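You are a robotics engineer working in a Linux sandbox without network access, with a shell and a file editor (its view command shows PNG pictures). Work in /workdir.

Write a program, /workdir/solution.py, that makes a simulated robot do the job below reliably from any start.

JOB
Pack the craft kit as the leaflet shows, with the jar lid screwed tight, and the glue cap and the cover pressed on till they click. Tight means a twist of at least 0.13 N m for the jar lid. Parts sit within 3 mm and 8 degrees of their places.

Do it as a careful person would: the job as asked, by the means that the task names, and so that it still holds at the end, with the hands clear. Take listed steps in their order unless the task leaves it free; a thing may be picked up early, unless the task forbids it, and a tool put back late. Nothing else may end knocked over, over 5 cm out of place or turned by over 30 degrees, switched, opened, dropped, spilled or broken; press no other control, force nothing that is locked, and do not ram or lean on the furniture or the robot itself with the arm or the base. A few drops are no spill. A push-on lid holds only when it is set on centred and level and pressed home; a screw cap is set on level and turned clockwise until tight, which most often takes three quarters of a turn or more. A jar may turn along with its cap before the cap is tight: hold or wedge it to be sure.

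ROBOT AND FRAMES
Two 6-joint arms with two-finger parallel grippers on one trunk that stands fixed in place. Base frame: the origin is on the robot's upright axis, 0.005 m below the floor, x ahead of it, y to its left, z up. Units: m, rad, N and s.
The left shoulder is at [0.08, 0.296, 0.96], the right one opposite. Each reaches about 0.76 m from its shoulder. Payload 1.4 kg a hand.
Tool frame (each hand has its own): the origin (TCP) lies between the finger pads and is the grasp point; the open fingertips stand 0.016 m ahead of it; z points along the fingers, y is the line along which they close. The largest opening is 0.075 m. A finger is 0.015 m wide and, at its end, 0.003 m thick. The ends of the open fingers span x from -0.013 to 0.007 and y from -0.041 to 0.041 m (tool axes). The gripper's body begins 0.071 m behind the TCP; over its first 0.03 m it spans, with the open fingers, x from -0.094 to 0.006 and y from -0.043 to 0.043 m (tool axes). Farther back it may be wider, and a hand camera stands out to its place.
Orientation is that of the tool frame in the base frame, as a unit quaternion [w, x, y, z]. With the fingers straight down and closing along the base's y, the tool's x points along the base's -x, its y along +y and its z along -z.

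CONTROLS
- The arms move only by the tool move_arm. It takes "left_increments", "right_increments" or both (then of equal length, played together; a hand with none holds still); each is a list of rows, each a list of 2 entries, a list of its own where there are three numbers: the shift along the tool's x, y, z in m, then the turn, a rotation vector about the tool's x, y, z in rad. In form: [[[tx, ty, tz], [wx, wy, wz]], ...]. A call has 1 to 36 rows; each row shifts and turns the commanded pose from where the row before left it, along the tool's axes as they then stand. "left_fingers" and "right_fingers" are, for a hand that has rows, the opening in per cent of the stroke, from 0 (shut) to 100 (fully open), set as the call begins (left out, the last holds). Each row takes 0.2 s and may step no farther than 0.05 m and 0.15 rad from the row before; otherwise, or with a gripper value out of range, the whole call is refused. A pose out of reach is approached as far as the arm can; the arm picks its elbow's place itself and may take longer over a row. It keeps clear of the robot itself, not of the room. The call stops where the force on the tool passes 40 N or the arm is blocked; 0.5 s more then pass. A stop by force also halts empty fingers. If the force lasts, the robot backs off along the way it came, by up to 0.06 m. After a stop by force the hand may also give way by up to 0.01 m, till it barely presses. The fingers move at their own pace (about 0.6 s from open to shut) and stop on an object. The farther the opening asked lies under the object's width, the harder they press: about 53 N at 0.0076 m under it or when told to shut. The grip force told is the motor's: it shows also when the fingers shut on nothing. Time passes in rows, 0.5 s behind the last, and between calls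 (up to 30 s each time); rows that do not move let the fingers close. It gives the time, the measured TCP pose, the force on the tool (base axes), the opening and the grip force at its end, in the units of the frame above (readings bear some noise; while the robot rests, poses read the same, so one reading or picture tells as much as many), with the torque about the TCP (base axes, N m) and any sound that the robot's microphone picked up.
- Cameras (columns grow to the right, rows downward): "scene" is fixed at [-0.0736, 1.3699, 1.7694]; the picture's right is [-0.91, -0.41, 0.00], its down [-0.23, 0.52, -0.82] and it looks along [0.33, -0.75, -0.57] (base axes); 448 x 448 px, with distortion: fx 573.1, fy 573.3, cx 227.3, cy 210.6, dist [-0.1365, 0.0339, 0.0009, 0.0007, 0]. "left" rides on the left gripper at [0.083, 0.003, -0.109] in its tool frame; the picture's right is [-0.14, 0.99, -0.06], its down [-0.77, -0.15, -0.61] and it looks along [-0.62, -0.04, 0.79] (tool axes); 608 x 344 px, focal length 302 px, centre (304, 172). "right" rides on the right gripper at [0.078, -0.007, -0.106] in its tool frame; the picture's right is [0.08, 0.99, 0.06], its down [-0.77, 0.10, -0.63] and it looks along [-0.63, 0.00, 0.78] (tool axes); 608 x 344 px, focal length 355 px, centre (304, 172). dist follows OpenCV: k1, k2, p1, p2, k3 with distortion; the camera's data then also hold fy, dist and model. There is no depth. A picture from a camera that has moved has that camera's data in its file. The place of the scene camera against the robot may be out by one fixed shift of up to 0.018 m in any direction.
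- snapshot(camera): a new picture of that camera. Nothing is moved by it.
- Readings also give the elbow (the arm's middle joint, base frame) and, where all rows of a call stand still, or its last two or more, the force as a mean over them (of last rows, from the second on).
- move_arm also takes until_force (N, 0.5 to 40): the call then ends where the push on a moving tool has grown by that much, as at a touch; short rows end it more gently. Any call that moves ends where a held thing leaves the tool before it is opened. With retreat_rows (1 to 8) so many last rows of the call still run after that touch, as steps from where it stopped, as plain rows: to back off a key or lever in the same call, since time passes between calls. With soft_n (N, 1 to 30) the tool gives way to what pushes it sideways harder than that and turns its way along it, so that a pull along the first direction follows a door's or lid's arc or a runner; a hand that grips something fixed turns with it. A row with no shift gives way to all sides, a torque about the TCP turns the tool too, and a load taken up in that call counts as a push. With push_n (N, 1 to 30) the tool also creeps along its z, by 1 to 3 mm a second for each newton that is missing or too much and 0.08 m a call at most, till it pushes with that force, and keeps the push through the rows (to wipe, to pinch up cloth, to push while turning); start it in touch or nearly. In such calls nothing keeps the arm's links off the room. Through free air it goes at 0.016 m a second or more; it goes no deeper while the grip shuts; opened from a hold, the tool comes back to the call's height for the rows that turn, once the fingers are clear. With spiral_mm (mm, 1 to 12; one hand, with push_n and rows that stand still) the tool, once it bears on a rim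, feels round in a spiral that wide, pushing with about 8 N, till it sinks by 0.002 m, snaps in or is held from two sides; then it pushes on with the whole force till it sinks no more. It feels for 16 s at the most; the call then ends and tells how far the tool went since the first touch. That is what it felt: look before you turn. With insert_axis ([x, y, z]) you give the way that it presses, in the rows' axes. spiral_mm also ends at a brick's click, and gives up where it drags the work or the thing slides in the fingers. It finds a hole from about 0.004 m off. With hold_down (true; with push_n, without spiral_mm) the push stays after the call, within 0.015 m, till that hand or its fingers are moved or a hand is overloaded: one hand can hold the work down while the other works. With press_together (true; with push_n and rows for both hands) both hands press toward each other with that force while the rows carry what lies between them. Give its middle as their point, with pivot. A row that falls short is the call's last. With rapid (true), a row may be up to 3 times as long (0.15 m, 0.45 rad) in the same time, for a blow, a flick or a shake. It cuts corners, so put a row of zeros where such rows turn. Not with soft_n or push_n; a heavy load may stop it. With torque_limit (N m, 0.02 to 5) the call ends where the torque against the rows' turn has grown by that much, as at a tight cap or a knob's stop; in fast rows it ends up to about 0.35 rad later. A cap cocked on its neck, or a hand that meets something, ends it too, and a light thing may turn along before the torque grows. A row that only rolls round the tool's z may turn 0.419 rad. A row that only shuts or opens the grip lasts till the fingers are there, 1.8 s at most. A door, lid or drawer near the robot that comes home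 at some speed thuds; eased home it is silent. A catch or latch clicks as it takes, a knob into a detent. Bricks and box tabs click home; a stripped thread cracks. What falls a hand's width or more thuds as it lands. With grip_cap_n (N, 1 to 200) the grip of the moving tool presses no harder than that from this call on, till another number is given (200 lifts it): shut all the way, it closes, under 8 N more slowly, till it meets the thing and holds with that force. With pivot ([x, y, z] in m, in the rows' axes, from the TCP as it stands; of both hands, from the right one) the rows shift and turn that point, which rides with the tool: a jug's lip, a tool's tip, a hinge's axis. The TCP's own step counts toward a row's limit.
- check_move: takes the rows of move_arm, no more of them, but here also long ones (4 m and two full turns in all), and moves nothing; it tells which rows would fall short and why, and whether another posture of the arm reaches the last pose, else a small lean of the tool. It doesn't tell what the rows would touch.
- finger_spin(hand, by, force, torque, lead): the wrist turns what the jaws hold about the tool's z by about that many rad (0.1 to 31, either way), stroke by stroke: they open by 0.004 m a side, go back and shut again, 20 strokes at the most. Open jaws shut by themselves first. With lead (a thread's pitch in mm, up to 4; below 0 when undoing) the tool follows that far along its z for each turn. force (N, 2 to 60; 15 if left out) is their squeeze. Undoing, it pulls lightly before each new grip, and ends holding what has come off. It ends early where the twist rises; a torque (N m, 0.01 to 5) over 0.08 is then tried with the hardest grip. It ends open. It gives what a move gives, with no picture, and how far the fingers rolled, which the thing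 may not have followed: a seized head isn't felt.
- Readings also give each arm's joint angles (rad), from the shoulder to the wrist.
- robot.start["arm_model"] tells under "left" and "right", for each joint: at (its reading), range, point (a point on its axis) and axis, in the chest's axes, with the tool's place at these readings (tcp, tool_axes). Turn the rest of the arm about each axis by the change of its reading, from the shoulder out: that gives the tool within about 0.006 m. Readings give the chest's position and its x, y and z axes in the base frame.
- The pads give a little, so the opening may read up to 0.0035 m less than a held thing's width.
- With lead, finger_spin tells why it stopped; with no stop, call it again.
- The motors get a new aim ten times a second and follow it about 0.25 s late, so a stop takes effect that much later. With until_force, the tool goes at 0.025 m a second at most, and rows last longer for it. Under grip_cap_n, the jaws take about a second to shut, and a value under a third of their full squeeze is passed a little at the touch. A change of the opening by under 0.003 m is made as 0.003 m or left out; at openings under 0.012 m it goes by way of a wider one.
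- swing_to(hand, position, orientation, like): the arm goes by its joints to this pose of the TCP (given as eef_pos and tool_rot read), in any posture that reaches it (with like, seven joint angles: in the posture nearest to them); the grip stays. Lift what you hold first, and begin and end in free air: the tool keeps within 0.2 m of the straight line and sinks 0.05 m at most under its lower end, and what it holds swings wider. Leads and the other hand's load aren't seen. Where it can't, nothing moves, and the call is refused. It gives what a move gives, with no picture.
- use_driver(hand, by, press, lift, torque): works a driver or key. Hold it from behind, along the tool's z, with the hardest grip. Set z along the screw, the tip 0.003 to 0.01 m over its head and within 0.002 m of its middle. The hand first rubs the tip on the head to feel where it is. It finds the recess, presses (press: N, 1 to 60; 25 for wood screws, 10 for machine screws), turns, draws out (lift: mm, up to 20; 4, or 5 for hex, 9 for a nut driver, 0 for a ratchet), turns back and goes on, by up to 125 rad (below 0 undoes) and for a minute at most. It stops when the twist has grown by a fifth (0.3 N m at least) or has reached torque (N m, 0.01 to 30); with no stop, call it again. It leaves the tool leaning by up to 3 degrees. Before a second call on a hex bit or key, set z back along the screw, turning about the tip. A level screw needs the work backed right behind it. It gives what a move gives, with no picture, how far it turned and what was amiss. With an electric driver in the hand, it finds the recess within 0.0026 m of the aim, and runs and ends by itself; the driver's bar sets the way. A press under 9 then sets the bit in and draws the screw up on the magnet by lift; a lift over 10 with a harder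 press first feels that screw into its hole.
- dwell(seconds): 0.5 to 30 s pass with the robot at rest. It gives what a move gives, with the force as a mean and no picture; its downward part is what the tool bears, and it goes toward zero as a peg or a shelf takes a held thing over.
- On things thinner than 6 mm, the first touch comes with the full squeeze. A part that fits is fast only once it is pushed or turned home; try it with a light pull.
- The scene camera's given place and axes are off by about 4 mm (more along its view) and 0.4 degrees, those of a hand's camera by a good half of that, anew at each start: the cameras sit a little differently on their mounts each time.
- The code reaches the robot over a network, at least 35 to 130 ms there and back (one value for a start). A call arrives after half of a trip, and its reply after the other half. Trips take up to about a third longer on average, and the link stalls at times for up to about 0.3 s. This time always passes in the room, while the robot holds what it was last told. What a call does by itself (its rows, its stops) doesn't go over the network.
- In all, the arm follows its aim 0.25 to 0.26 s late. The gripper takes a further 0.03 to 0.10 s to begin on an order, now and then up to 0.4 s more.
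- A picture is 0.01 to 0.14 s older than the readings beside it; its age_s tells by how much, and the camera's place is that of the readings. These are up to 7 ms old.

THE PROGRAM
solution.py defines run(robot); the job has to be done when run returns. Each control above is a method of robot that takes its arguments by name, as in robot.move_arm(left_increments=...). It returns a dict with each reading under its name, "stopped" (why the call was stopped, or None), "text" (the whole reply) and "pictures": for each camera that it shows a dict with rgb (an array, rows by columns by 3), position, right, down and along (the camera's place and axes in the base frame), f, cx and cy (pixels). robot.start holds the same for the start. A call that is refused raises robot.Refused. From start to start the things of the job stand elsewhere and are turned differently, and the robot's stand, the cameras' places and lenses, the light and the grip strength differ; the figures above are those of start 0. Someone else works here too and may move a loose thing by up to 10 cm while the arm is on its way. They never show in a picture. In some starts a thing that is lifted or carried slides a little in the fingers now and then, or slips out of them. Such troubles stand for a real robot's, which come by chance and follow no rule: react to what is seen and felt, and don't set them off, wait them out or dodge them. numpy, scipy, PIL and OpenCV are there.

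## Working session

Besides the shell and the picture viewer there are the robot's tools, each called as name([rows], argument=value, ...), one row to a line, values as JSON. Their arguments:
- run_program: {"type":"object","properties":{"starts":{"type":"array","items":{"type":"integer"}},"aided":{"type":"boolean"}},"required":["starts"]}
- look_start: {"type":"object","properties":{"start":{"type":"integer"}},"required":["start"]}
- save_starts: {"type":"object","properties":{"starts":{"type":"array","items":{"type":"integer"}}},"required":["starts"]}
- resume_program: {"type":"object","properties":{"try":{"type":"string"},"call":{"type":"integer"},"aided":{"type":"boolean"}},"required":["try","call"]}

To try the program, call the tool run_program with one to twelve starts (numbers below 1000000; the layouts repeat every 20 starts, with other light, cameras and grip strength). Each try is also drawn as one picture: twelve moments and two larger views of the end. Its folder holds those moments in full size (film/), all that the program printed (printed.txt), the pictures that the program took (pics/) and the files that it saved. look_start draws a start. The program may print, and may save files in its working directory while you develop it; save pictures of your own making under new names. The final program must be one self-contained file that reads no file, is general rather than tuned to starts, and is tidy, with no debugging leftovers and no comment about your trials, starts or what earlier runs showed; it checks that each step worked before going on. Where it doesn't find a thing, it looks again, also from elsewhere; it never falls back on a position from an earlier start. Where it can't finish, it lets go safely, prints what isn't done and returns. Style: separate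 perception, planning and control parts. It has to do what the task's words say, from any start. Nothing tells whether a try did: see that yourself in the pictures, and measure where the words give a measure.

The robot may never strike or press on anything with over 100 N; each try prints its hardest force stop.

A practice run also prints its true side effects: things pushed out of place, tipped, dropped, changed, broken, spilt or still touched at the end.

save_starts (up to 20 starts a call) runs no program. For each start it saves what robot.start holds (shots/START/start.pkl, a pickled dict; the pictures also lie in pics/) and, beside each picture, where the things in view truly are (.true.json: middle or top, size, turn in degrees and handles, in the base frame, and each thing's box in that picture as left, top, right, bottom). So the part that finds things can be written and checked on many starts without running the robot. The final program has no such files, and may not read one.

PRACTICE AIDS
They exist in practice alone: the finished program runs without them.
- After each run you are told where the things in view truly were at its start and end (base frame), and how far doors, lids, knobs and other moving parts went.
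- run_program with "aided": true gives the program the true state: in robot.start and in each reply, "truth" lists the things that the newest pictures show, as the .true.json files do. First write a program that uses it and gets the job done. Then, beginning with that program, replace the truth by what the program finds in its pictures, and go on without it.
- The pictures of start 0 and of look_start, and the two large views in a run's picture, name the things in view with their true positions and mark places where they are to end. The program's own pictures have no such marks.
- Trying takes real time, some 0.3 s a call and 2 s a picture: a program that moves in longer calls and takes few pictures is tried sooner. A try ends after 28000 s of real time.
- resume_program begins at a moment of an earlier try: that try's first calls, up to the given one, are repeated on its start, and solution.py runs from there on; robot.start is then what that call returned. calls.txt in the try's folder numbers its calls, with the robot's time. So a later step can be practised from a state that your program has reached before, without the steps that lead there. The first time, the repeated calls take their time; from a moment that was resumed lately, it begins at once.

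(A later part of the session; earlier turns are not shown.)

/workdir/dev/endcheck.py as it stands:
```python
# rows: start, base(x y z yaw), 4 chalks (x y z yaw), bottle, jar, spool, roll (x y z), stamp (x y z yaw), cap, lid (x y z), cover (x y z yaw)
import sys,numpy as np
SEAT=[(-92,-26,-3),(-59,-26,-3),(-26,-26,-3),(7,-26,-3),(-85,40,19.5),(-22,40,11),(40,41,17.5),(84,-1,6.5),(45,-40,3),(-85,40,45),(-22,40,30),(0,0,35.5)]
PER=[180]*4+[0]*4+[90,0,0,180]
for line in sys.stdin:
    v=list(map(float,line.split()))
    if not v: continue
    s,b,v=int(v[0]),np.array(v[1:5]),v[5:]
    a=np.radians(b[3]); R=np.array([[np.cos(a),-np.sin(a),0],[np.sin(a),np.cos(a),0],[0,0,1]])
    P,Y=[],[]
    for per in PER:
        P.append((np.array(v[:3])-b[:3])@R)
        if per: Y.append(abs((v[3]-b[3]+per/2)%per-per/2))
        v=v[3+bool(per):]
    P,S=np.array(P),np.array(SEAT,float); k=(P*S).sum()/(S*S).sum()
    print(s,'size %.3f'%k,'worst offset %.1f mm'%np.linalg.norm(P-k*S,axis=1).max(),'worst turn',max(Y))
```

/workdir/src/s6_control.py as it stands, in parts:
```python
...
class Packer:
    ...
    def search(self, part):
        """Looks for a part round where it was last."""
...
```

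View /workdir/v/ends_068.png

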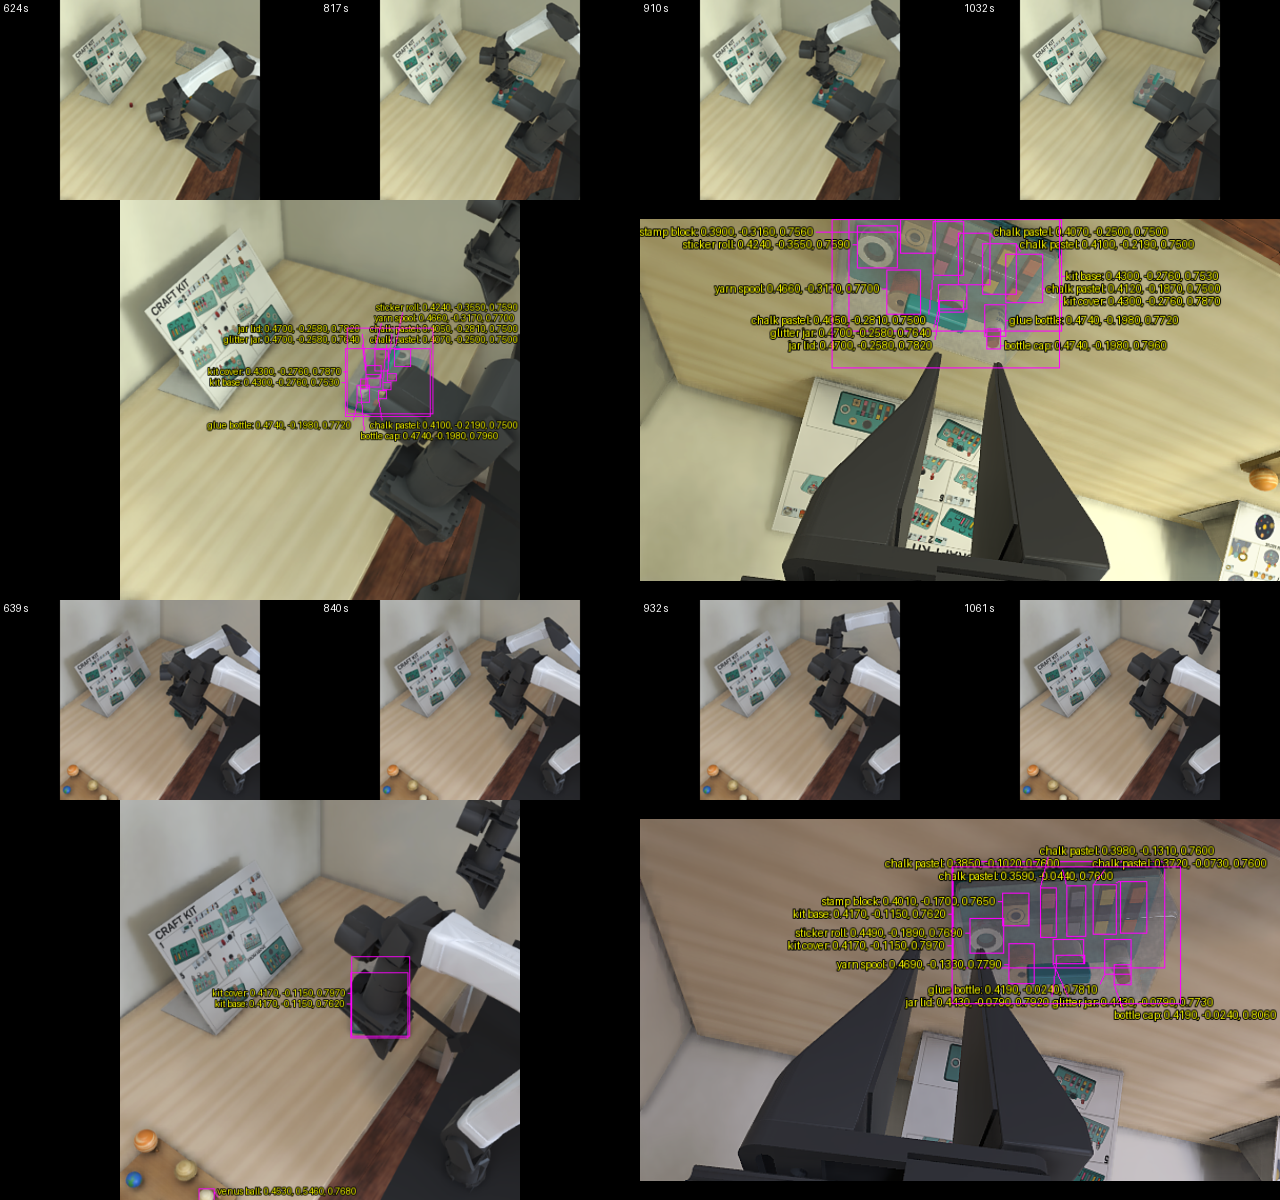

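run_program(starts=[331,332,333,334,335,336,337,338,339,340])

```text
start 331: the program ran to its end; ended at 801 s after 533 calls; force stops 0; side effects: none; picture: runs/069_start331/film.png
truly, at the start (base frame, m): kit base middle [0.492, -0.108, 0.758], turned -96.0 degrees; chalk pastel middle [0.581, 0.105, 0.745], turned -8.0 degrees; chalk pastel middle [0.68, -0.034, 0.745], turned 81.0 degrees; chalk pastel middle [0.409, 0.105, 0.745], turned -175.0 degrees; chalk pastel middle [0.343, -0.44, 0.745], turned 157.0 degrees; glue bottle middle [0.488, 0.13, 0.767], turned 30.0 degrees; glitter jar middle [0.527, -0.304, 0.759], turned 40.0 degrees; yarn spool middle [0.501, 0.228, 0.758], turned 24.0 degrees; sticker roll middle [0.328, -0.007, 0.747], turned 90.0 degrees; stamp block middle [0.336, 0.084, 0.751], turned 148.0 degrees; bottle cap middle [0.618, 0.213, 0.747], turned -84.0 degrees; jar lid middle [0.347, -0.193, 0.743], turned 52.0 degrees; kit cover middle [0.532, -0.473, 0.788], turned 169.0 degrees; venus ball middle [0.408, 0.556, 0.763], turned -89.0 degrees; saturn ball middle [0.484, 0.511, 0.767], turned -90.0 degrees; neptune ball middle [0.423, 0.615, 0.765], turned -95.0 degrees
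truly, at the end (base frame, m): kit base middle [0.413, -0.154, 0.758], turned -97.0 degrees; chalk pastel middle [0.399, -0.06, 0.755], turned -97.0 degrees; chalk pastel middle [0.395, -0.093, 0.755], turned 83.0 degrees; chalk pastel middle [0.391, -0.126, 0.755], turned 83.0 degrees; chalk pastel middle [0.387, -0.158, 0.755], turned -97.0 degrees; glue bottle middle [0.464, -0.074, 0.777], turned 16.0 degrees; glitter jar middle [0.455, -0.136, 0.769], turned 24.0 degrees; yarn spool middle [0.449, -0.197, 0.775], turned -5.0 degrees; sticker roll middle [0.402, -0.236, 0.764], turned 16.0 degrees; stamp block middle [0.369, -0.194, 0.761], turned 173.0 degrees; bottle cap middle [0.464, -0.074, 0.803], turned -168.0 degrees; jar lid middle [0.455, -0.136, 0.788], turned 31.0 degrees; kit cover middle [0.413, -0.154, 0.793], turned -97.0 degrees
The kit is packed.

start 332: the program ran to its end; ended at 991 s after 644 calls; force stops 0; side effects: none; picture: runs/069_start332/film.png
truly, at the start (base frame, m): kit base middle [0.462, -0.082, 0.768], turned -94.0 degrees; chalk pastel middle [0.323, -0.348, 0.756], turned -103.0 degrees; chalk pastel middle [0.313, -0.595, 0.756], turned 42.0 degrees; chalk pastel middle [0.597, -0.133, 0.756], turned 115.0 degrees; chalk pastel middle [0.474, -0.286, 0.756], turned 84.0 degrees; glue bottle middle [0.611, -0.296, 0.777], turned 109.0 degrees; glitter jar middle [0.337, -0.213, 0.769], turned 169.0 degrees; yarn spool middle [0.304, -0.438, 0.768], turned 131.0 degrees; sticker roll middle [0.613, 0.052, 0.758], turned -138.0 degrees; stamp block middle [0.302, 0.038, 0.761], turned 143.0 degrees; bottle cap middle [0.342, -0.046, 0.758], turned -63.0 degrees; jar lid middle [0.408,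 0.195, 0.754], turned 52.0 degrees; kit cover middle [0.496, -0.453, 0.796], turned -110.0 degrees
truly, at the end (base frame, m): kit base middle [0.386, -0.082, 0.768], turned -107.0 degrees; chalk pastel middle [0.388, 0.007, 0.765], turned -107.0 degrees; chalk pastel middle [0.379, -0.023, 0.765], turned 73.0 degrees; chalk pastel middle [0.37, -0.052, 0.765], turned 73.0 degrees; chalk pastel middle [0.361, -0.081, 0.765], turned 73.0 degrees; glue bottle middle [0.445, -0.017, 0.786], turned 142.0 degrees; glitter jar middle [0.427, -0.073, 0.778], turned 102.0 degrees; yarn spool middle [0.411, -0.129, 0.784], turned -33.0 degrees; sticker roll middle [0.361, -0.156, 0.774], turned -104.0 degrees; stamp block middle [0.338, -0.112, 0.77], turned 163.0 degrees; bottle cap middle [0.445, -0.017, 0.81], turned -132.0 degrees; jar lid middle [0.427, -0.073, 0.796], turned 30.0 degrees; kit cover middle [0.386, -0.082, 0.801], turned -107.0 degrees; venus ball middle [0.414, 0.429, 0.774], turned -88.0 degrees; neptune ball middle [0.473, 0.447, 0.776], turned -129.0 degrees; saturn ball middle [0.538, 0.405, 0.778], turned -120.0 degrees
the spool isn't in its seat
the spool isn't in its seat
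The kit is packed.

start 333: the program ran to its end; ended at 913 s after 623 calls; force stops 0; side effects: none; picture: runs/069_start333/film.png
truly, at the start (base frame, m): kit base middle [0.538, -0.159, 0.767], turned -89.0 degrees; chalk pastel middle [0.374, 0.12, 0.755], turned -151.0 degrees; chalk pastel middle [0.339, 0.187, 0.755], turned 169.0 degrees; chalk pastel middle [0.601, 0.073, 0.755], turned -99.0 degrees; chalk pastel middle [0.271, 0.03, 0.755], turned -94.0 degrees; glue bottle middle [0.499, 0.077, 0.776], turned 171.0 degrees; glitter jar middle [0.669, -0.013, 0.768], turned -9.0 degrees; yarn spool middle [0.219, -0.343, 0.767], turned -147.0 degrees; sticker roll middle [0.366, -0.042, 0.757], turned 152.0 degrees; stamp block middle [0.31, -0.182, 0.761], turned 3.0 degrees; bottle cap middle [0.392, -0.172, 0.757], turned -6.0 degrees; jar lid middle [0.22, -0.449, 0.753], turned 52.0 degrees; kit cover middle [0.461, -0.484, 0.795], turned -27.0 degrees; saturn ball middle [0.379, 0.384, 0.777], turned -82.0 degrees; venus ball middle [0.308, 0.426, 0.773], turned -122.0 degrees; jupiter ball middle [0.462, 0.394, 0.783], turned -110.0 degrees
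truly, at the end (base frame, m): kit base middle [0.421, -0.184, 0.767], turned -77.0 degrees; chalk pastel middle [0.379, -0.106, 0.764], turned -77.0 degrees; chalk pastel middle [0.386, -0.136, 0.764], turned 103.0 degrees; chalk pastel middle [0.393, -0.166, 0.764], turned -77.0 degrees; chalk pastel middle [0.4, -0.196, 0.764], turned -77.0 degrees; glue bottle middle [0.44, -0.1, 0.785], turned 151.0 degrees; glitter jar middle [0.453, -0.156, 0.777], turned -176.0 degrees; yarn spool middle [0.467, -0.213, 0.783], turned -163.0 degrees; sticker roll middle [0.438, -0.26, 0.773], turned 35.0 degrees; stamp block middle [0.395, -0.233, 0.77], turned 13.0 degrees; bottle cap middle [0.44, -0.1, 0.809], turned 3.0 degrees; jar lid middle [0.453, -0.156, 0.795], turned 165.0 degrees; kit cover middle [0.421, -0.184, 0.8], turned 103.0 degrees; venus ball middle [0.308, 0.426, 0.773], turned -122.0 degrees; saturn ball middle [0.379, 0.384, 0.777], turned -82.0 degrees; jupiter ball middle [0.462, 0.394, 0.783], turned -110.0 degrees
The kit is packed.

start 334: the program ran to its end; ended at 902 s after 571 calls; force stops 0; side effects: none; picture: runs/069_start334/film.png
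truly, at the start (base frame, m): kit base middle [0.523, 0.056, 0.764], turned -79.0 degrees; chalk pastel middle [0.697, 0.106, 0.751], turned 3.0 degrees; chalk pastel middle [0.486, -0.156, 0.751], turned -30.0 degrees; chalk pastel middle [0.671, 0.267, 0.751], turned 14.0 degrees; chalk pastel middle [0.443, 0.333, 0.751], turned -59.0 degrees; glue bottle middle [0.365, 0.337, 0.773], turned -33.0 degrees; glitter jar middle [0.482, 0.202, 0.765], turned -79.0 degrees; yarn spool middle [0.385, 0.199, 0.764], turned -137.0 degrees; sticker roll middle [0.546, 0.275, 0.753], turned -34.0 degrees; stamp block middle [0.503, -0.348, 0.757], turned -153.0 degrees; bottle cap middle [0.373, 0.103, 0.753], turned -172.0 degrees; jar lid middle [0.713, 0.019, 0.749], turned -48.0 degrees; kit cover middle [0.684, -0.294, 0.793], turned -69.0 degrees
truly, at the end (base frame, m): kit base middle [0.405, 0.038, 0.764], turned -69.0 degrees; chalk pastel middle [0.348, 0.113, 0.761], turned -69.0 degrees; chalk pastel middle [0.36, 0.083, 0.761], turned -69.0 degrees; chalk pastel middle [0.372, 0.053, 0.761], turned -69.0 degrees; chalk pastel middle [0.384, 0.023, 0.761], turned -69.0 degrees; glue bottle middle [0.411, 0.13, 0.783], turned -19.0 degrees; glitter jar middle [0.433, 0.072, 0.774], turned -96.0 degrees; yarn spool middle [0.456, 0.016, 0.781], turned -166.0 degrees; sticker roll middle [0.434, -0.039, 0.77], turned -92.0 degrees; stamp block middle [0.385, -0.017, 0.767], turned -159.0 degrees; bottle cap middle [0.411, 0.13, 0.808], turned -157.0 degrees; jar lid middle [0.433, 0.072, 0.793], turned -127.0 degrees; kit cover middle [0.405, 0.038, 0.798], turned 111.0 degrees
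stopped in row 7 (right hand): the held thing left the tool; the commanded pose is now the measured one
The kit is packed.

start 335: the program ran to its end; ended at 951 s after 598 calls; force stops 0; side effects: none; picture: runs/069_start335/film.png
truly, at the start (base frame, m): kit base middle [0.473, -0.04, 0.763], turned -86.0 degrees; chalk pastel middle [0.429, 0.267, 0.751], turned 172.0 degrees; chalk pastel middle [0.662, 0.132, 0.751], turned -119.0 degrees; chalk pastel middle [0.586, 0.252, 0.751], turned -133.0 degrees; chalk pastel middle [0.658, 0.336, 0.751], turned -97.0 degrees; glue bottle middle [0.294, -0.264, 0.773], turned 129.0 degrees; glitter jar middle [0.604, 0.084, 0.764], turned 111.0 degrees; yarn spool middle [0.605, -0.008, 0.764], turned -65.0 degrees; sticker roll middle [0.361, 0.267, 0.753], turned 143.0 degrees; stamp block middle [0.295, -0.306, 0.757], turned -86.0 degrees; bottle cap middle [0.524, 0.323, 0.753], turned 45.0 degrees; jar lid middle [0.293, -0.078, 0.749], turned -137.0 degrees; kit cover middle [0.465, -0.301, 0.793], turned 177.0 degrees; venus ball middle [0.409, 0.604, 0.769], turned -54.0 degrees; saturn ball middle [0.463, 0.637, 0.773], turned -40.0 degrees; neptune ball middle [0.395, 0.689, 0.771], turned -64.0 degrees
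truly, at the end (base frame, m): kit base middle [0.384, 0.002, 0.763], turned -76.0 degrees; chalk pastel middle [0.338, 0.082, 0.76], turned 104.0 degrees; chalk pastel middle [0.346, 0.051, 0.76], turned -76.0 degrees; chalk pastel middle [0.354, 0.02, 0.76], turned -76.0 degrees; chalk pastel middle [0.362, -0.011, 0.76], turned -76.0 degrees; glue bottle middle [0.402, 0.091, 0.782], turned 98.0 degrees; glitter jar middle [0.415, 0.033, 0.774], turned 5.0 degrees; yarn spool middle [0.431, -0.025, 0.78], turned 28.0 degrees; sticker roll middle [0.402, -0.077, 0.77], turned 73.0 degrees; stamp block middle [0.358, -0.05, 0.766], turned -76.0 degrees; bottle cap middle [0.402, 0.091, 0.807], turned 42.0 degrees; jar lid middle [0.415, 0.033, 0.793], turned 70.0 degrees; kit cover middle [0.384, 0.002, 0.798], turned -76.0 degrees
the base has moved
the spool isn't in its seat
the lying spool has moved
the glitter jar has moved
The kit is packed.

start 336: the program ran to its end; ended at 890 s after 595 calls; force stops 0; side effects: none; picture: runs/069_start336/film.png
truly, at the start (base frame, m): kit base middle [0.433, 0.037, 0.769], turned 22.0 degrees; chalk pastel middle [0.276, 0.16, 0.756], turned 115.0 degrees; chalk pastel middle [0.506, 0.187, 0.756], turned 111.0 degrees; chalk pastel middle [0.31, 0.304, 0.756], turned 148.0 degrees; chalk pastel middle [0.386, 0.297, 0.756], turned -127.0 degrees; glitter jar middle [0.648, -0.001, 0.77], turned -127.0 degrees; yarn spool middle [0.323, -0.188, 0.77], turned -83.0 degrees; sticker roll middle [0.578, 0.22, 0.759], turned -164.0 degrees; stamp block middle [0.661, 0.068, 0.762], turned -120.0 degrees; bottle cap middle [0.614, 0.158, 0.759], turned -15.0 degrees; jar lid middle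 [0.349, -0.244, 0.754], turned -118.0 degrees; kit cover middle [0.501, -0.268, 0.799], turned 156.0 degrees
truly, at the end (base frame, m): kit base middle [0.386, 0.004, 0.769], turned 21.0 degrees; chalk pastel middle [0.311, -0.053, 0.766], turned 21.0 degrees; chalk pastel middle [0.342, -0.041, 0.766], turned 21.0 degrees; chalk pastel middle [0.372, -0.029, 0.766], turned 21.0 degrees; chalk pastel middle [0.402, -0.017, 0.766], turned -159.0 degrees; glue bottle middle [0.294, 0.011, 0.788], turned -164.0 degrees; glitter jar middle [0.352, 0.033, 0.78], turned 140.0 degrees; yarn spool middle [0.409, 0.056, 0.786], turned -67.0 degrees; sticker roll middle [0.464, 0.033, 0.776], turned 162.0 degrees; stamp block middle [0.442, -0.017, 0.772], turned -69.0 degrees; bottle cap middle [0.294, 0.011, 0.813], turned -95.0 degrees; jar lid middle [0.352, 0.033, 0.799], turned -32.0 degrees; kit cover middle [0.386, 0.004, 0.804], turned -159.0 degrees
The kit is packed.

start 337: the program ran to its end; ended at 718 s after 478 calls; force stops 0; side effects: none; picture: runs/069_start337/film.png
truly, at the start (base frame, m): kit base middle [0.405, -0.135, 0.763], turned -83.0 degrees; chalk pastel middle [0.211, -0.072, 0.75], turned 46.0 degrees; chalk pastel middle [0.429, 0.109, 0.75], turned 60.0 degrees; chalk pastel middle [0.486, 0.098, 0.75], turned 154.0 degrees; chalk pastel middle [0.537, -0.041, 0.75], turned -38.0 degrees; glue bottle middle [0.231, 0.193, 0.772], turned 124.0 degrees; glitter jar middle [0.318, 0.166, 0.764], turned 92.0 degrees; yarn spool middle [0.207, -0.23, 0.763], turned -139.0 degrees; sticker roll middle [0.379, 0.026, 0.753], turned 156.0 degrees; stamp block middle [0.538, -0.135, 0.756], turned -2.0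 degrees; bottle cap middle [0.252, 0.08, 0.753], turned -135.0 degrees; jar lid middle [0.293, -0.189, 0.749], turned 83.0 degrees; kit cover middle [0.39, -0.448, 0.792], turned -41.0 degrees
truly, at the end (base frame, m): kit base middle [0.411, -0.135, 0.763], turned -84.0 degrees; chalk pastel middle [0.377, -0.05, 0.76], turned 96.0 degrees; chalk pastel middle [0.381, -0.082, 0.76], turned 96.0 degrees; chalk pastel middle [0.384, -0.114, 0.76], turned 96.0 degrees; chalk pastel middle [0.387, -0.145, 0.76], turned -84.0 degrees; glue bottle middle [0.441, -0.05, 0.782], turned -124.0 degrees; glitter jar middle [0.447, -0.11, 0.774], turned -29.0 degrees; yarn spool middle [0.454, -0.169, 0.78], turned -88.0 degrees; sticker roll middle [0.418, -0.216, 0.769], turned 34.0 degrees; stamp block middle [0.378, -0.183, 0.766], turned 6.0 degrees; bottle cap middle [0.441, -0.05, 0.806], turned -156.0 degrees; jar lid middle [0.447, -0.11, 0.792], turned -58.0 degrees; kit cover middle [0.411, -0.135, 0.797], turned 96.0 degrees
the orange chalk isn't where it was
The kit is packed.

start 338: the program ran to its end; ended at 946 s after 588 calls; force stops 0; side effects: none; picture: runs/069_start338/film.png
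truly, at the start (base frame, m): kit base middle [0.495, 0.14, 0.764], turned -37.0 degrees; chalk pastel middle [0.691, 0.133, 0.752], turned 119.0 degrees; chalk pastel middle [0.515, -0.231, 0.752], turned -118.0 degrees; chalk pastel middle [0.71, 0.017, 0.752], turned 36.0 degrees; chalk pastel middle [0.546, -0.111, 0.752], turned -164.0 degrees; glue bottle middle [0.352, 0.333, 0.774], turned -147.0 degrees; glitter jar middle [0.401, 0.057, 0.765], turned -148.0 degrees; yarn spool middle [0.456, -0.136, 0.765], turned -21.0 degrees; sticker roll middle [0.276, 0.159, 0.754], turned -147.0 degrees; stamp block middle [0.387, -0.032, 0.758], turned -8.0 degrees; bottle cap middle [0.274, 0.329, 0.754], turned -119.0 degrees; jar lid middle [0.18, 0.225, 0.75], turned -131.0 degrees; kit cover middle [0.747, -0.151, 0.794], turned -171.0 degrees; leaflet middle [0.734, 0.307, 0.872], turned -48.0 degrees
truly, at the end (base frame, m): kit base middle [0.392, 0.024, 0.764], turned -50.0 degrees; chalk pastel middle [0.316, 0.077, 0.761], turned 130.0 degrees; chalk pastel middle [0.336, 0.052, 0.761], turned -50.0 degrees; chalk pastel middle [0.356, 0.027, 0.761], turned 130.0 degrees; chalk pastel middle [0.377, 0.003, 0.761], turned -50.0 degrees; glue bottle middle [0.369, 0.112, 0.783], turned -145.0 degrees; glitter jar middle [0.408, 0.065, 0.775], turned 56.0 degrees; yarn spool middle [0.448, 0.019, 0.782], turned -12.0 degrees; sticker roll middle [0.444, -0.039, 0.771], turned -135.0 degrees; stamp block middle [0.39, -0.035, 0.767], turned -50.0 degrees; bottle cap middle [0.369, 0.112, 0.808], turned -114.0 degrees; jar lid middle [0.408, 0.065, 0.794], turned -14.0 degrees; kit cover middle [0.392, 0.024, 0.799], turned -50.0 degrees
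The kit is packed.

start 339: the program ran to its end; ended at 724 s after 457 calls; force stops 0; side effects: none; picture: runs/069_start339/film.png
truly, at the start (base frame, m): kit base middle [0.441, 0.102, 0.765], turned -70.0 degrees; chalk pastel middle [0.368, 0.263, 0.752], turned 29.0 degrees; chalk pastel middle [0.416, 0.511, 0.752], turned -107.0 degrees; chalk pastel middle [0.303, -0.129, 0.752], turned -38.0 degrees; chalk pastel middle [0.469, 0.26, 0.752], turned 100.0 degrees; glue bottle middle [0.314, 0.391, 0.774], turned -76.0 degrees; glitter jar middle [0.307, 0.25, 0.766], turned 115.0 degrees; yarn spool middle [0.582, 0.01, 0.765], turned 80.0 degrees; sticker roll middle [0.3, 0.12, 0.754], turned 131.0 degrees; stamp block middle [0.328, -0.333, 0.758], turned -83.0 degrees; bottle cap middle [0.242, 0.428, 0.754], turned -82.0 degrees; jar lid middle [0.441, 0.362, 0.75], turned 143.0 degrees; kit cover middle [0.52, -0.209, 0.794], turned 79.0 degrees; venus ball middle [0.345, 0.707, 0.77], turned -88.0 degrees; jupiter ball middle [0.511, 0.69, 0.779], turned -73.0 degrees; saturn ball middle [0.459, 0.753, 0.774], turned -51.0 degrees
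truly, at the end (base frame, m): kit base middle [0.386, 0.045, 0.765], turned -72.0 degrees; chalk pastel middle [0.335, 0.121, 0.762], turned 108.0 degrees; chalk pastel middle [0.345, 0.091, 0.762], turned -72.0 degrees; chalk pastel middle [0.355, 0.06, 0.762], turned -72.0 degrees; chalk pastel middle [0.365, 0.03, 0.762], turned 108.0 degrees; glue bottle middle [0.397, 0.135, 0.783], turned -129.0 degrees; glitter jar middle [0.417, 0.077, 0.775], turned 112.0 degrees; yarn spool middle [0.435, 0.021, 0.781], turned 59.0 degrees; sticker roll middle [0.409, -0.032, 0.771], turned -34.0 degrees; stamp block middle [0.363, -0.009, 0.767], turned 18.0 degrees; bottle cap middle [0.397, 0.135, 0.808], turned -83.0 degrees; jar lid middle [0.417, 0.077, 0.794], turned -178.0 degrees; kit cover middle [0.386, 0.045, 0.799], turned 108.0 degrees
The kit is packed.

start 340: the program ran to its end; ended at 1304 s after 727 calls; force stops 0; side effects: none; picture: runs/069_start340/film.png
truly, at the start (base frame, m): kit base middle [0.588, 0.074, 0.764], turned -92.0 degrees; chalk pastel middle [0.464, 0.04, 0.752], turned -100.0 degrees; chalk pastel middle [0.415, -0.121, 0.752], turned 105.0 degrees; chalk pastel middle [0.414, 0.426, 0.752], turned 4.0 degrees; chalk pastel middle [0.472, 0.243, 0.752], turned -157.0 degrees; glue bottle middle [0.67, 0.228, 0.773], turned 165.0 degrees; glitter jar middle [0.416, 0.175, 0.765], turned -108.0 degrees; yarn spool middle [0.345, 0.202, 0.765], turned -150.0 degrees; sticker roll middle [0.47, -0.014, 0.754], turned 114.0 degrees; stamp block middle [0.578, 0.332, 0.758], turned -127.0 degrees; bottle cap middle [0.363, -0.214, 0.754], turned -15.0 degrees; jar lid middle [0.78, -0.135, 0.75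], turned 38.0 degrees; kit cover middle [0.546, -0.215, 0.793], turned -65.0 degrees; venus ball middle [0.359, 0.626, 0.77], turned -89.0 degrees; saturn ball middle [0.441, 0.638, 0.774], turned -89.0 degrees; jupiter ball middle [0.535, 0.599, 0.78], turned -100.0 degrees
truly, at the end (base frame, m): kit base middle [0.398, 0.048, 0.764], turned -86.0 degrees; chalk pastel middle [0.367, 0.133, 0.762], turned -86.0 degrees; chalk pastel middle [0.369, 0.101, 0.762], turned -86.0 degrees; chalk pastel middle [0.372, 0.07, 0.762], turned 94.0 degrees; chalk pastel middle [0.374, 0.04, 0.762], turned -86.0 degrees; glue bottle middle [0.43, 0.131, 0.783], turned 162.0 degrees; glitter jar middle [0.434, 0.072, 0.775], turned -32.0 degrees; yarn spool middle [0.439, 0.013, 0.781], turned -169.0 degrees; sticker roll middle [0.403, -0.031, 0.771], turned 82.0 degrees; stamp block middle [0.364, 0.003, 0.767], turned 94.0 degrees; bottle cap middle [0.43, 0.131, 0.807], turned 33.0 degrees; jar lid middle [0.434, 0.072, 0.793], turned -54.0 degrees; kit cover middle [0.398, 0.048, 0.798], turned -85.0 degrees
the glitter jar has moved
the arm doesn't reach
the jar lid has moved
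The kit is packed.
```

```bash
cd /workdir/dev && python endcheck.py <<'EOF'
331 413 -154 758 -97 399 -60 755 -97 395 -93 755 83 391 -126 755 83 387 -158 755 -97 464 -74 777 455 -136 769 449 -197 775 402 -236 764 369 -194 761 173 464 -74 803 455 -136 788 413 -154 793 -97
332 386 -82 768 -107 388 7 765 -107 379 -23 765 73 370 -52 765 73 361 -81 765 73 445 -17 786 427 -73 778 411 -129 784 361 -156 774 338 -112 770 163 445 -17 810 427 -73 796 386 -82 801 -107
333 421 -184 767 -77 379 -106 764 -77 386 -136 764 103 393 -166 764 -77 400 -196 764 -77 440 -100 785 453 -156 777 467 -213 783 438 -260 773 395 -233 770 13 440 -100 809 453 -156 795 421 -184 800 103
334 405 38 764 -69 348 113 761 -69 360 83 761 -69 372 53 761 -69 384 23 761 -69 411 130 783 433 72 774 456 16 781 434 -39 770 385 -17 767 -159 411 130 808 433 72 793 405 38 798 111
335 384 2 763 -76 338 82 760 104 346 51 760 -76 354 20 760 -76 362 -11 760 -76 402 91 782 415 33 774 431 -25 780 402 -77 770 358 -50 766 -76 402 91 807 415 33 793 384 2 798 -76
336 386 4 769 21 311 -53 766 21 342 -41 766 21 372 -29 766 21 402 -17 766 -159 294 11 788 352 33 780 409 56 786 464 33 776 442 -17 772 -69 294 11 813 352 33 799 386 4 804 -159
337 411 -135 763 -84 377 -50 760 96 381 -82 760 96 384 -114 760 96 387 -145 760 -84 441 -50 782 447 -110 774 454 -169 780 418 -216 769 378 -183 766 6 441 -50 806 447 -110 792 411 -135 797 96
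338 392 24 764 -50 316 77 761 130 336 52 761 -50 356 27 761 130 377 3 761 -50 369 112 783 408 65 775 448 19 782 444 -39 771 390 -35 767 -50 369 112 808 408 65 794 392 24 799 -50
339 386 45 765 -72 335 121 762 108 345 91 762 -72 355 60 762 -72 365 30 762 108 397 135 783 417 77 775 435 21 781 409 -32 771 363 -9 767 18 397 135 808 417 77 794 386 45 799 108
340 398 48 764 -86 367 133 762 -86 369 101 762 -86 372 70 762 94 374 40 762 -86 430 131 783 434 72 775 439 13 781 403 -31 771 364 3 767 94 430 131 807 434 72 793 398 48 798 -85
EOF
ls ../runs/069_start332/pics | wc -l; ls ../runs/069_start332/pics | sed -n '1,4p;$p'; ls ../runs/069_start335/pics | wc -l
awk '/^MOVE/{p=($3=="spool" && $4=="seat")} p&&/MOVE|gauge|DONE|SETB/' ../runs/067_start312/log.txt | cut -c1-130; cat crops.py
```

```text
331 size 0.995 worst offset 1.6 mm worst turn 0.0
332 size 0.931 worst offset 1.3 mm worst turn 0.0
333 size 0.924 worst offset 1.7 mm worst turn 0.0
334 size 0.978 worst offset 1.1 mm worst turn 0.0
335 size 0.965 worst offset 2.0 mm worst turn 0.0
336 size 0.984 worst offset 1.1 mm worst turn 0.0
337 size 0.959 worst offset 1.3 mm worst turn 0.0
338 size 0.972 worst offset 1.4 mm worst turn 0.0
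339 size 0.961 worst offset 1.4 mm worst turn 0.0
340 size 0.945 worst offset 1.4 mm worst turn 1.0
438
000_left.json
000_left.png
000_right.json
000_right.png
686_right.png
396
MOVE @217 spool seat right lean0 w34 cost0.0 [ 313.7 -435.3] [ 399.8 -100.3] cpu58
 gauge [-0.2  0.  44.6  0.2 -0.3 -0. ] TRUE [ 1.7 -2.3] z[46.1 87.1] tilt2 yaw-81.0
 gauge [-0.4 -0.3 23.9 -0.1  0.2  0. ] TRUE [ 1.7 -2.3] z[26.1 66.1] tilt2 yaw-81.0
 gaugeS [-1.4 -0.8 20.7 -0.1  0.1  0. ] TRUE [ 1.7 -3.3] z[22.1 63.1] tilt2 yaw-81.0
 gaugeS [-18.7  -9.1   7.  -13.1  25.6  -0. ] TRUE [  8.3 -14. ] z[ 6.1 60.1] tilt47 yaw-79.0
SETBACK the spool isn't in its seat
MOVE @295 spool seat right lean0 w34 cost0.0 [ 426.3 -252.4] [401.  -99.2] cpu73
 gauge [-0.6  0.8 42.5 -0.1 -0.1  0. ] TRUE [-1.4 -0.5] z[43.1 82.1] tilt0 yaw-13.0
 gauge [-1.6  1.4 26.4  0.2  0.  -0. ] TRUE [-2.4 -1.5] z[27.1 66.1] tilt0 yaw-13.0
 gauge [ 0.3  0.1 24.9  0.1  0.  -0. ] TRUE [-0.5  0.6] z[25.1 65.1] tilt0 yaw-13.0
 gaugeS [ 0.2 -0.7 18.1 -0.2  0.2 -0. ] TRUE [0.5 0.6] z[18.1 58.1] tilt0 yaw-13.0
 gaugeS [ 0.3  0.3  0.3  0.1  0.  -0. ] TRUE [-0.5  0.6] z[ 0.1 40.1] tilt0 yaw-13.0
 DONE spool TRUE [-0.5  0.6] z[ 0.1 40.1] tilt0 yaw-13.0
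# crops.py run:pic:part ... : crops round the true place of the part
from data import *
import sys
T=[]
for a in sys.argv[1:]:
    r,i,n=a.split(':'); d=rundirs(r)[0]; v,sc=get(d,int(i),False); C=sc.calibration
    b=next(t for j in range(3,21) for t in raw(d,j)['truth'] if t['name']=='kit base'); B0=scene_of(raw(d,22)['state']).calibration.base; G=B0@inverse(upright(*b['centre'][:2],b['foot_top_z'][0],np.radians(b['yaw'])))
    t=[t for t in v.truth if n in t['name'] and not(n=='bottle' and 'cap' in t['name']) and not(n=='jar' and 'lid' in t['name'])]
    im=np.zeros((230,230,3),np.uint8)
    if t:
        p=apply(G,np.array(t[0]['centre'])); u=v.pixels(p); s=int(v.focal*0.085/norm(p-v.camera[:3,3]))
        im=cv2.resize(cv2.getRectSubPix(v.rgb,(s,s),tuple(map(float,u))),(230,230),interpolation=cv2.INTER_CUBIC)[::-1,::-1,::-1].copy()
    cv2.putText(im,f"{i} t{t[0]['tilt'] if t else '?'}",(3,14),0,.5,(255,0,0),1); T.append(im)
while len(T)%7 and len(T)>7: T.append(T[0]*0)
cv2.imwrite('/workdir/v/a.png',np.vstack([np.hstack(T[i:i+7]) for i in range(0,len(T),7)]))
```

```bash
cd /workdir/dev && cat > t_sheet.py <<'EOF'
import cv2,glob,numpy as np,sys
for s in (332,335):
    hit=[]
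    for f in sorted(glob.glob(f'/workdir/runs/069_start{s}/pics/*t.png')):
        im=cv2.imread(f).astype(float)[150:230,270:340]; b,g,r=im.transpose(2,0,1)
        if ((r>1.7*g)&(r>1.9*b)&(r>40)).mean()>0.2: hit.append(f.split('/')[-1][:5])
    print(s,' '.join(hit))
EOF
python t_sheet.py
cat > t_spool2.py <<'EOF'
# error of the last hover gauge before each first sink of the spool, in the base's axes (size only)
import glob,re,numpy as np
rows=[]
for f in sorted(glob.glob('/workdir/runs/0[456]*_start*/log.txt')):
    part=None; last=None
    for l in open(f):
        if l.startswith('MOVE'): part=l.split()[2]; mv=l.split(); last=None
        if part=='spool' and l.startswith(' gauge') and 'TRUE' in l:
            v=[np.array(x.split(),float) for x in re.findall(r'\[([^\]]*)\]',l)]; t=int(re.search(r'tilt(\d+)',l)[1])
            if l.startswith(' gaugeS') and last is not None: rows.append((f[14:26],mv[4],mv[5],last[0][2],last[2][0],np.hypot(*v[0][:2]),v[0][2],np.hypot(*v[1]),v[2][0],t,F)); last=None
            elif not l.startswith(' gaugeS'): last=v
        m=re.search(r'F \[([^\]]*)\]',l)
        if m: F=float(m[1].split()[2])
print(len(rows))
A=np.array([r[3:] for r in rows]); print(np.percentile(A,[5,25,50,75,95],axis=0).round(1))
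for r in sorted(rows,key=lambda r:-r[7])[:12]: print(*r[:3],'hover seen %.1f true %.1f | stage 1 seen off %.1f z %.1f | true off %.1f z %.1f tilt %d | Fz %.1f'%r[3:])
EOF
python t_spool2.py
```

```text
332 215_r 217_r 219_r 223_r 225_r 247_r 249_r 254_r 256_r 258_r 292_r 294_r 297_r 302_r 306_r 308_r 341_r 343_r 375_r 377_r 379_r 381_r 384_r 386_r 503_r 507_r 509_r 515_r 517_r
335 238_l 240_l 242_l 257_r 259_r 261_r 264_r 266_r 297_r 300_r 304_r 306_r 308_r 315_r 340_r 342_r 344_r 350_r 354_r 356_r 358_r 360_r
131
[[24.4 24.2  0.1 16.4  0.1 15.9  0.  -0.1]
 [25.4 24.9  0.4 17.8  0.5 17.6  0.   0.6]
 [25.8 25.6  0.6 19.1  0.9 18.6  0.   1. ]
 [26.5 26.3  0.7 20.2  1.1 20.1  0.   1.6]
 [27.2 27.4  1.2 21.8  1.5 21.6  1.   4.9]]
064_start286 left lean27 hover seen 25.1 true 24.2 | stage 1 seen off 3.3 z 23.0 | true off 4.2 z 22.2 tilt 1 | Fz 4.3
067_start312 right lean0 hover seen 23.9 true 26.1 | stage 1 seen off 1.6 z 20.7 | true off 3.7 z 22.1 tilt 2 | Fz 4.0
067_start318 right lean14 hover seen 26.4 true 26.4 | stage 1 seen off 1.2 z 22.7 | true off 2.5 z 22.4 tilt 0 | Fz 3.5
067_start319 left lean27 hover seen 25.8 true 24.6 | stage 1 seen off 0.4 z 22.1 | true off 2.2 z 20.6 tilt 2 | Fz 5.3
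055_start236 right lean14 hover seen 25.6 true 25.2 | stage 1 seen off 0.4 z 20.2 | true off 1.6 z 20.2 tilt 0 | Fz 0.6
059_start259 left lean27 hover seen 25.7 true 25.6 | stage 1 seen off 1.2 z 15.7 | true off 1.6 z 14.6 tilt 1 | Fz 0.4
042_start173 right lean9 hover seen 25.1 true 26.2 | stage 1 seen off 0.9 z 19.4 | true off 1.5 z 20.2 tilt 1 | Fz 1.7
059_start252 right lean0 hover seen 25.3 true 26.1 | stage 1 seen off 0.8 z 18.3 | true off 1.5 z 19.1 tilt 0 | Fz 1.0
059_start260 left lean7 hover seen 26.3 true 25.9 | stage 1 seen off 0.6 z 18.7 | true off 1.5 z 17.9 tilt 0 | Fz 1.3
040_start178 right lean7 hover seen 25.5 true 25.4 | stage 1 seen off 0.4 z 18.9 | true off 1.5 z 18.4 tilt 1 | Fz 0.0
040_start164 right lean14 hover seen 26.1 true 25.9 | stage 1 seen off 0.6 z 20.4 | true off 1.5 z 19.9 tilt 0 | Fz 1.0
058_start250 right lean0 hover seen 25.3 true 24.6 | stage 1 seen off 0.3 z 20.8 | true off 1.5 z 20.6 tilt 0 | Fz 1.6
```

```bash
cd /workdir/dev && python - <<'EOF'
import cv2,glob,numpy as np
rows=[]
for s,a in ((332,223),(332,302),(335,261)):
    fs=[f for f in sorted(glob.glob(f'/workdir/runs/069_start{s}/pics/*t.png')) if int(f.split('/')[-1][:3])>=a][:6]
    T=[]
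    for f in fs:
        im=cv2.imread(f)[::-1,::-1][70:330,170:440].copy(); cv2.putText(im,f"{s} {f.split('/')[-1][:5]}",(3,14),0,.5,(0,0,255),1); T.append(im)
    rows.append(np.hstack(T))
cv2.imwrite('/workdir/v/spool_069.png',np.vstack(rows))
EOF
```

```text
(no output)
```

View /workdir/v/spool_069.png

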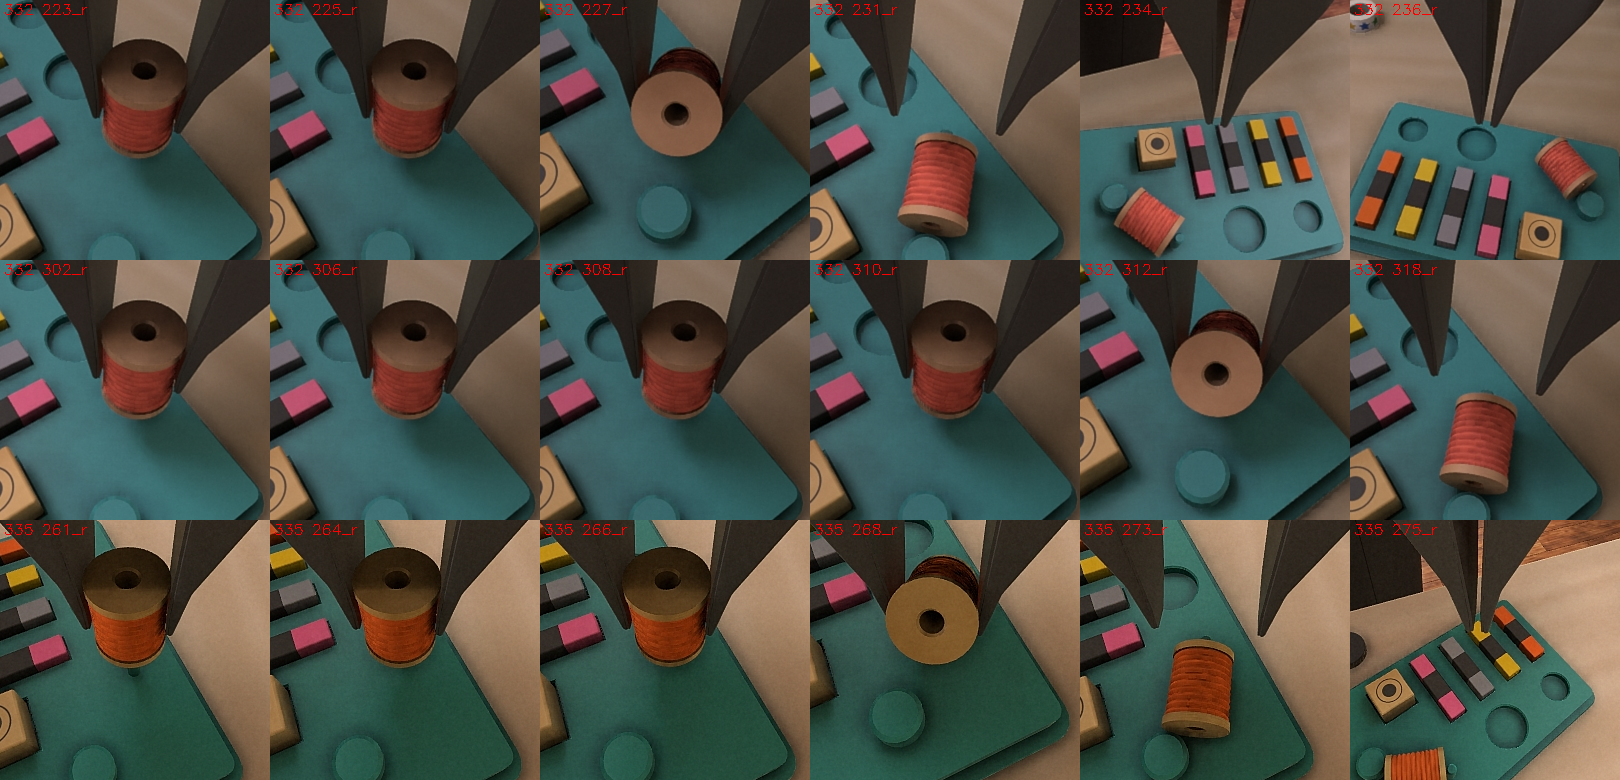

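```bash
cd /workdir && cmp solution.py dev/final_068.py && echo same && wc -l src/*.py && grep -n "def \|^class " src/s6_control.py
```

```text
same
   168 src/s0_common.py
   141 src/s1_shapes.py
   161 src/s1b_kit.py
   195 src/s2_track.py
   117 src/s3_calib.py
   398 src/s4_find.py
   544 src/s5_plan.py
   541 src/s6_control.py
  2265 total
15:class Setback(Exception):
18:    def __init__(self, reason, weight=2):
23:class Arms:
26:    def __init__(self, robot, calibration):
31:    def joints(self, hand):
34:    def tool(self, hand):
37:    def opening(self, hand):
40:    def load(self, hand):
47:    def look(self, hand):
50:    def play(self, hand, rows, opening=None, **options):
62:    def squeeze(self, hand, force):
65:    def _aim(self, hand, aims, rest, **options):
69:    def follow(self, hand, path, pace=0.04, swing=0.135, rest=1, **options):
83:    def straight(self, hand, *targets, pace=0.015, **options):
89:    def lift(self, hand, height, **options):
92:    def reach(self, hand, target, tolerance, **options):
107:    def turn(self, hand, centre, angle, **options):
120:    def bear(self, hand, force):
129:    def ease(self, hand):
135:class Packer:
138:    def __init__(self, robot):
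147:    def travel(self, hand, joints, opening=None, pace=0.045):
158:    def park(self):
163:    def begin(self):
175:    def look_from(self, hand, joints):
179:    def observe(self, hand):
185:    def survey(self):
199:    def search(self, part):
212:    def inspect(self, parts):
233:    def locate(self, move):
250:    def holds(self, move):
254:    def grip(self, move):
265:    def shut_on(self, move, pose):
271:    def take(self, move):
284:    def carry(self, move, height):
291:    def let_go(self, move):
299:    def set_down(self, move):
315:    def relay(self, move):
320:    def slide(self, move):
331:    def drag(self, move):
347:    def seat(self, move):
360:    def screw(self, move):
391:    def gauge(self, move, sunk=False):
404:    def line_up(self, move, offset, tolerance):
415:    def sink(self, move, aim, height):
429:    def insert(self, move):
447:    def press_home(self, move):
456:    def confirm(self, move):
467:    def execute(self, move):
478:    def recover(self, move):
494:    def step(self, part):
517:    def pack(self):
534:def run(robot):
```

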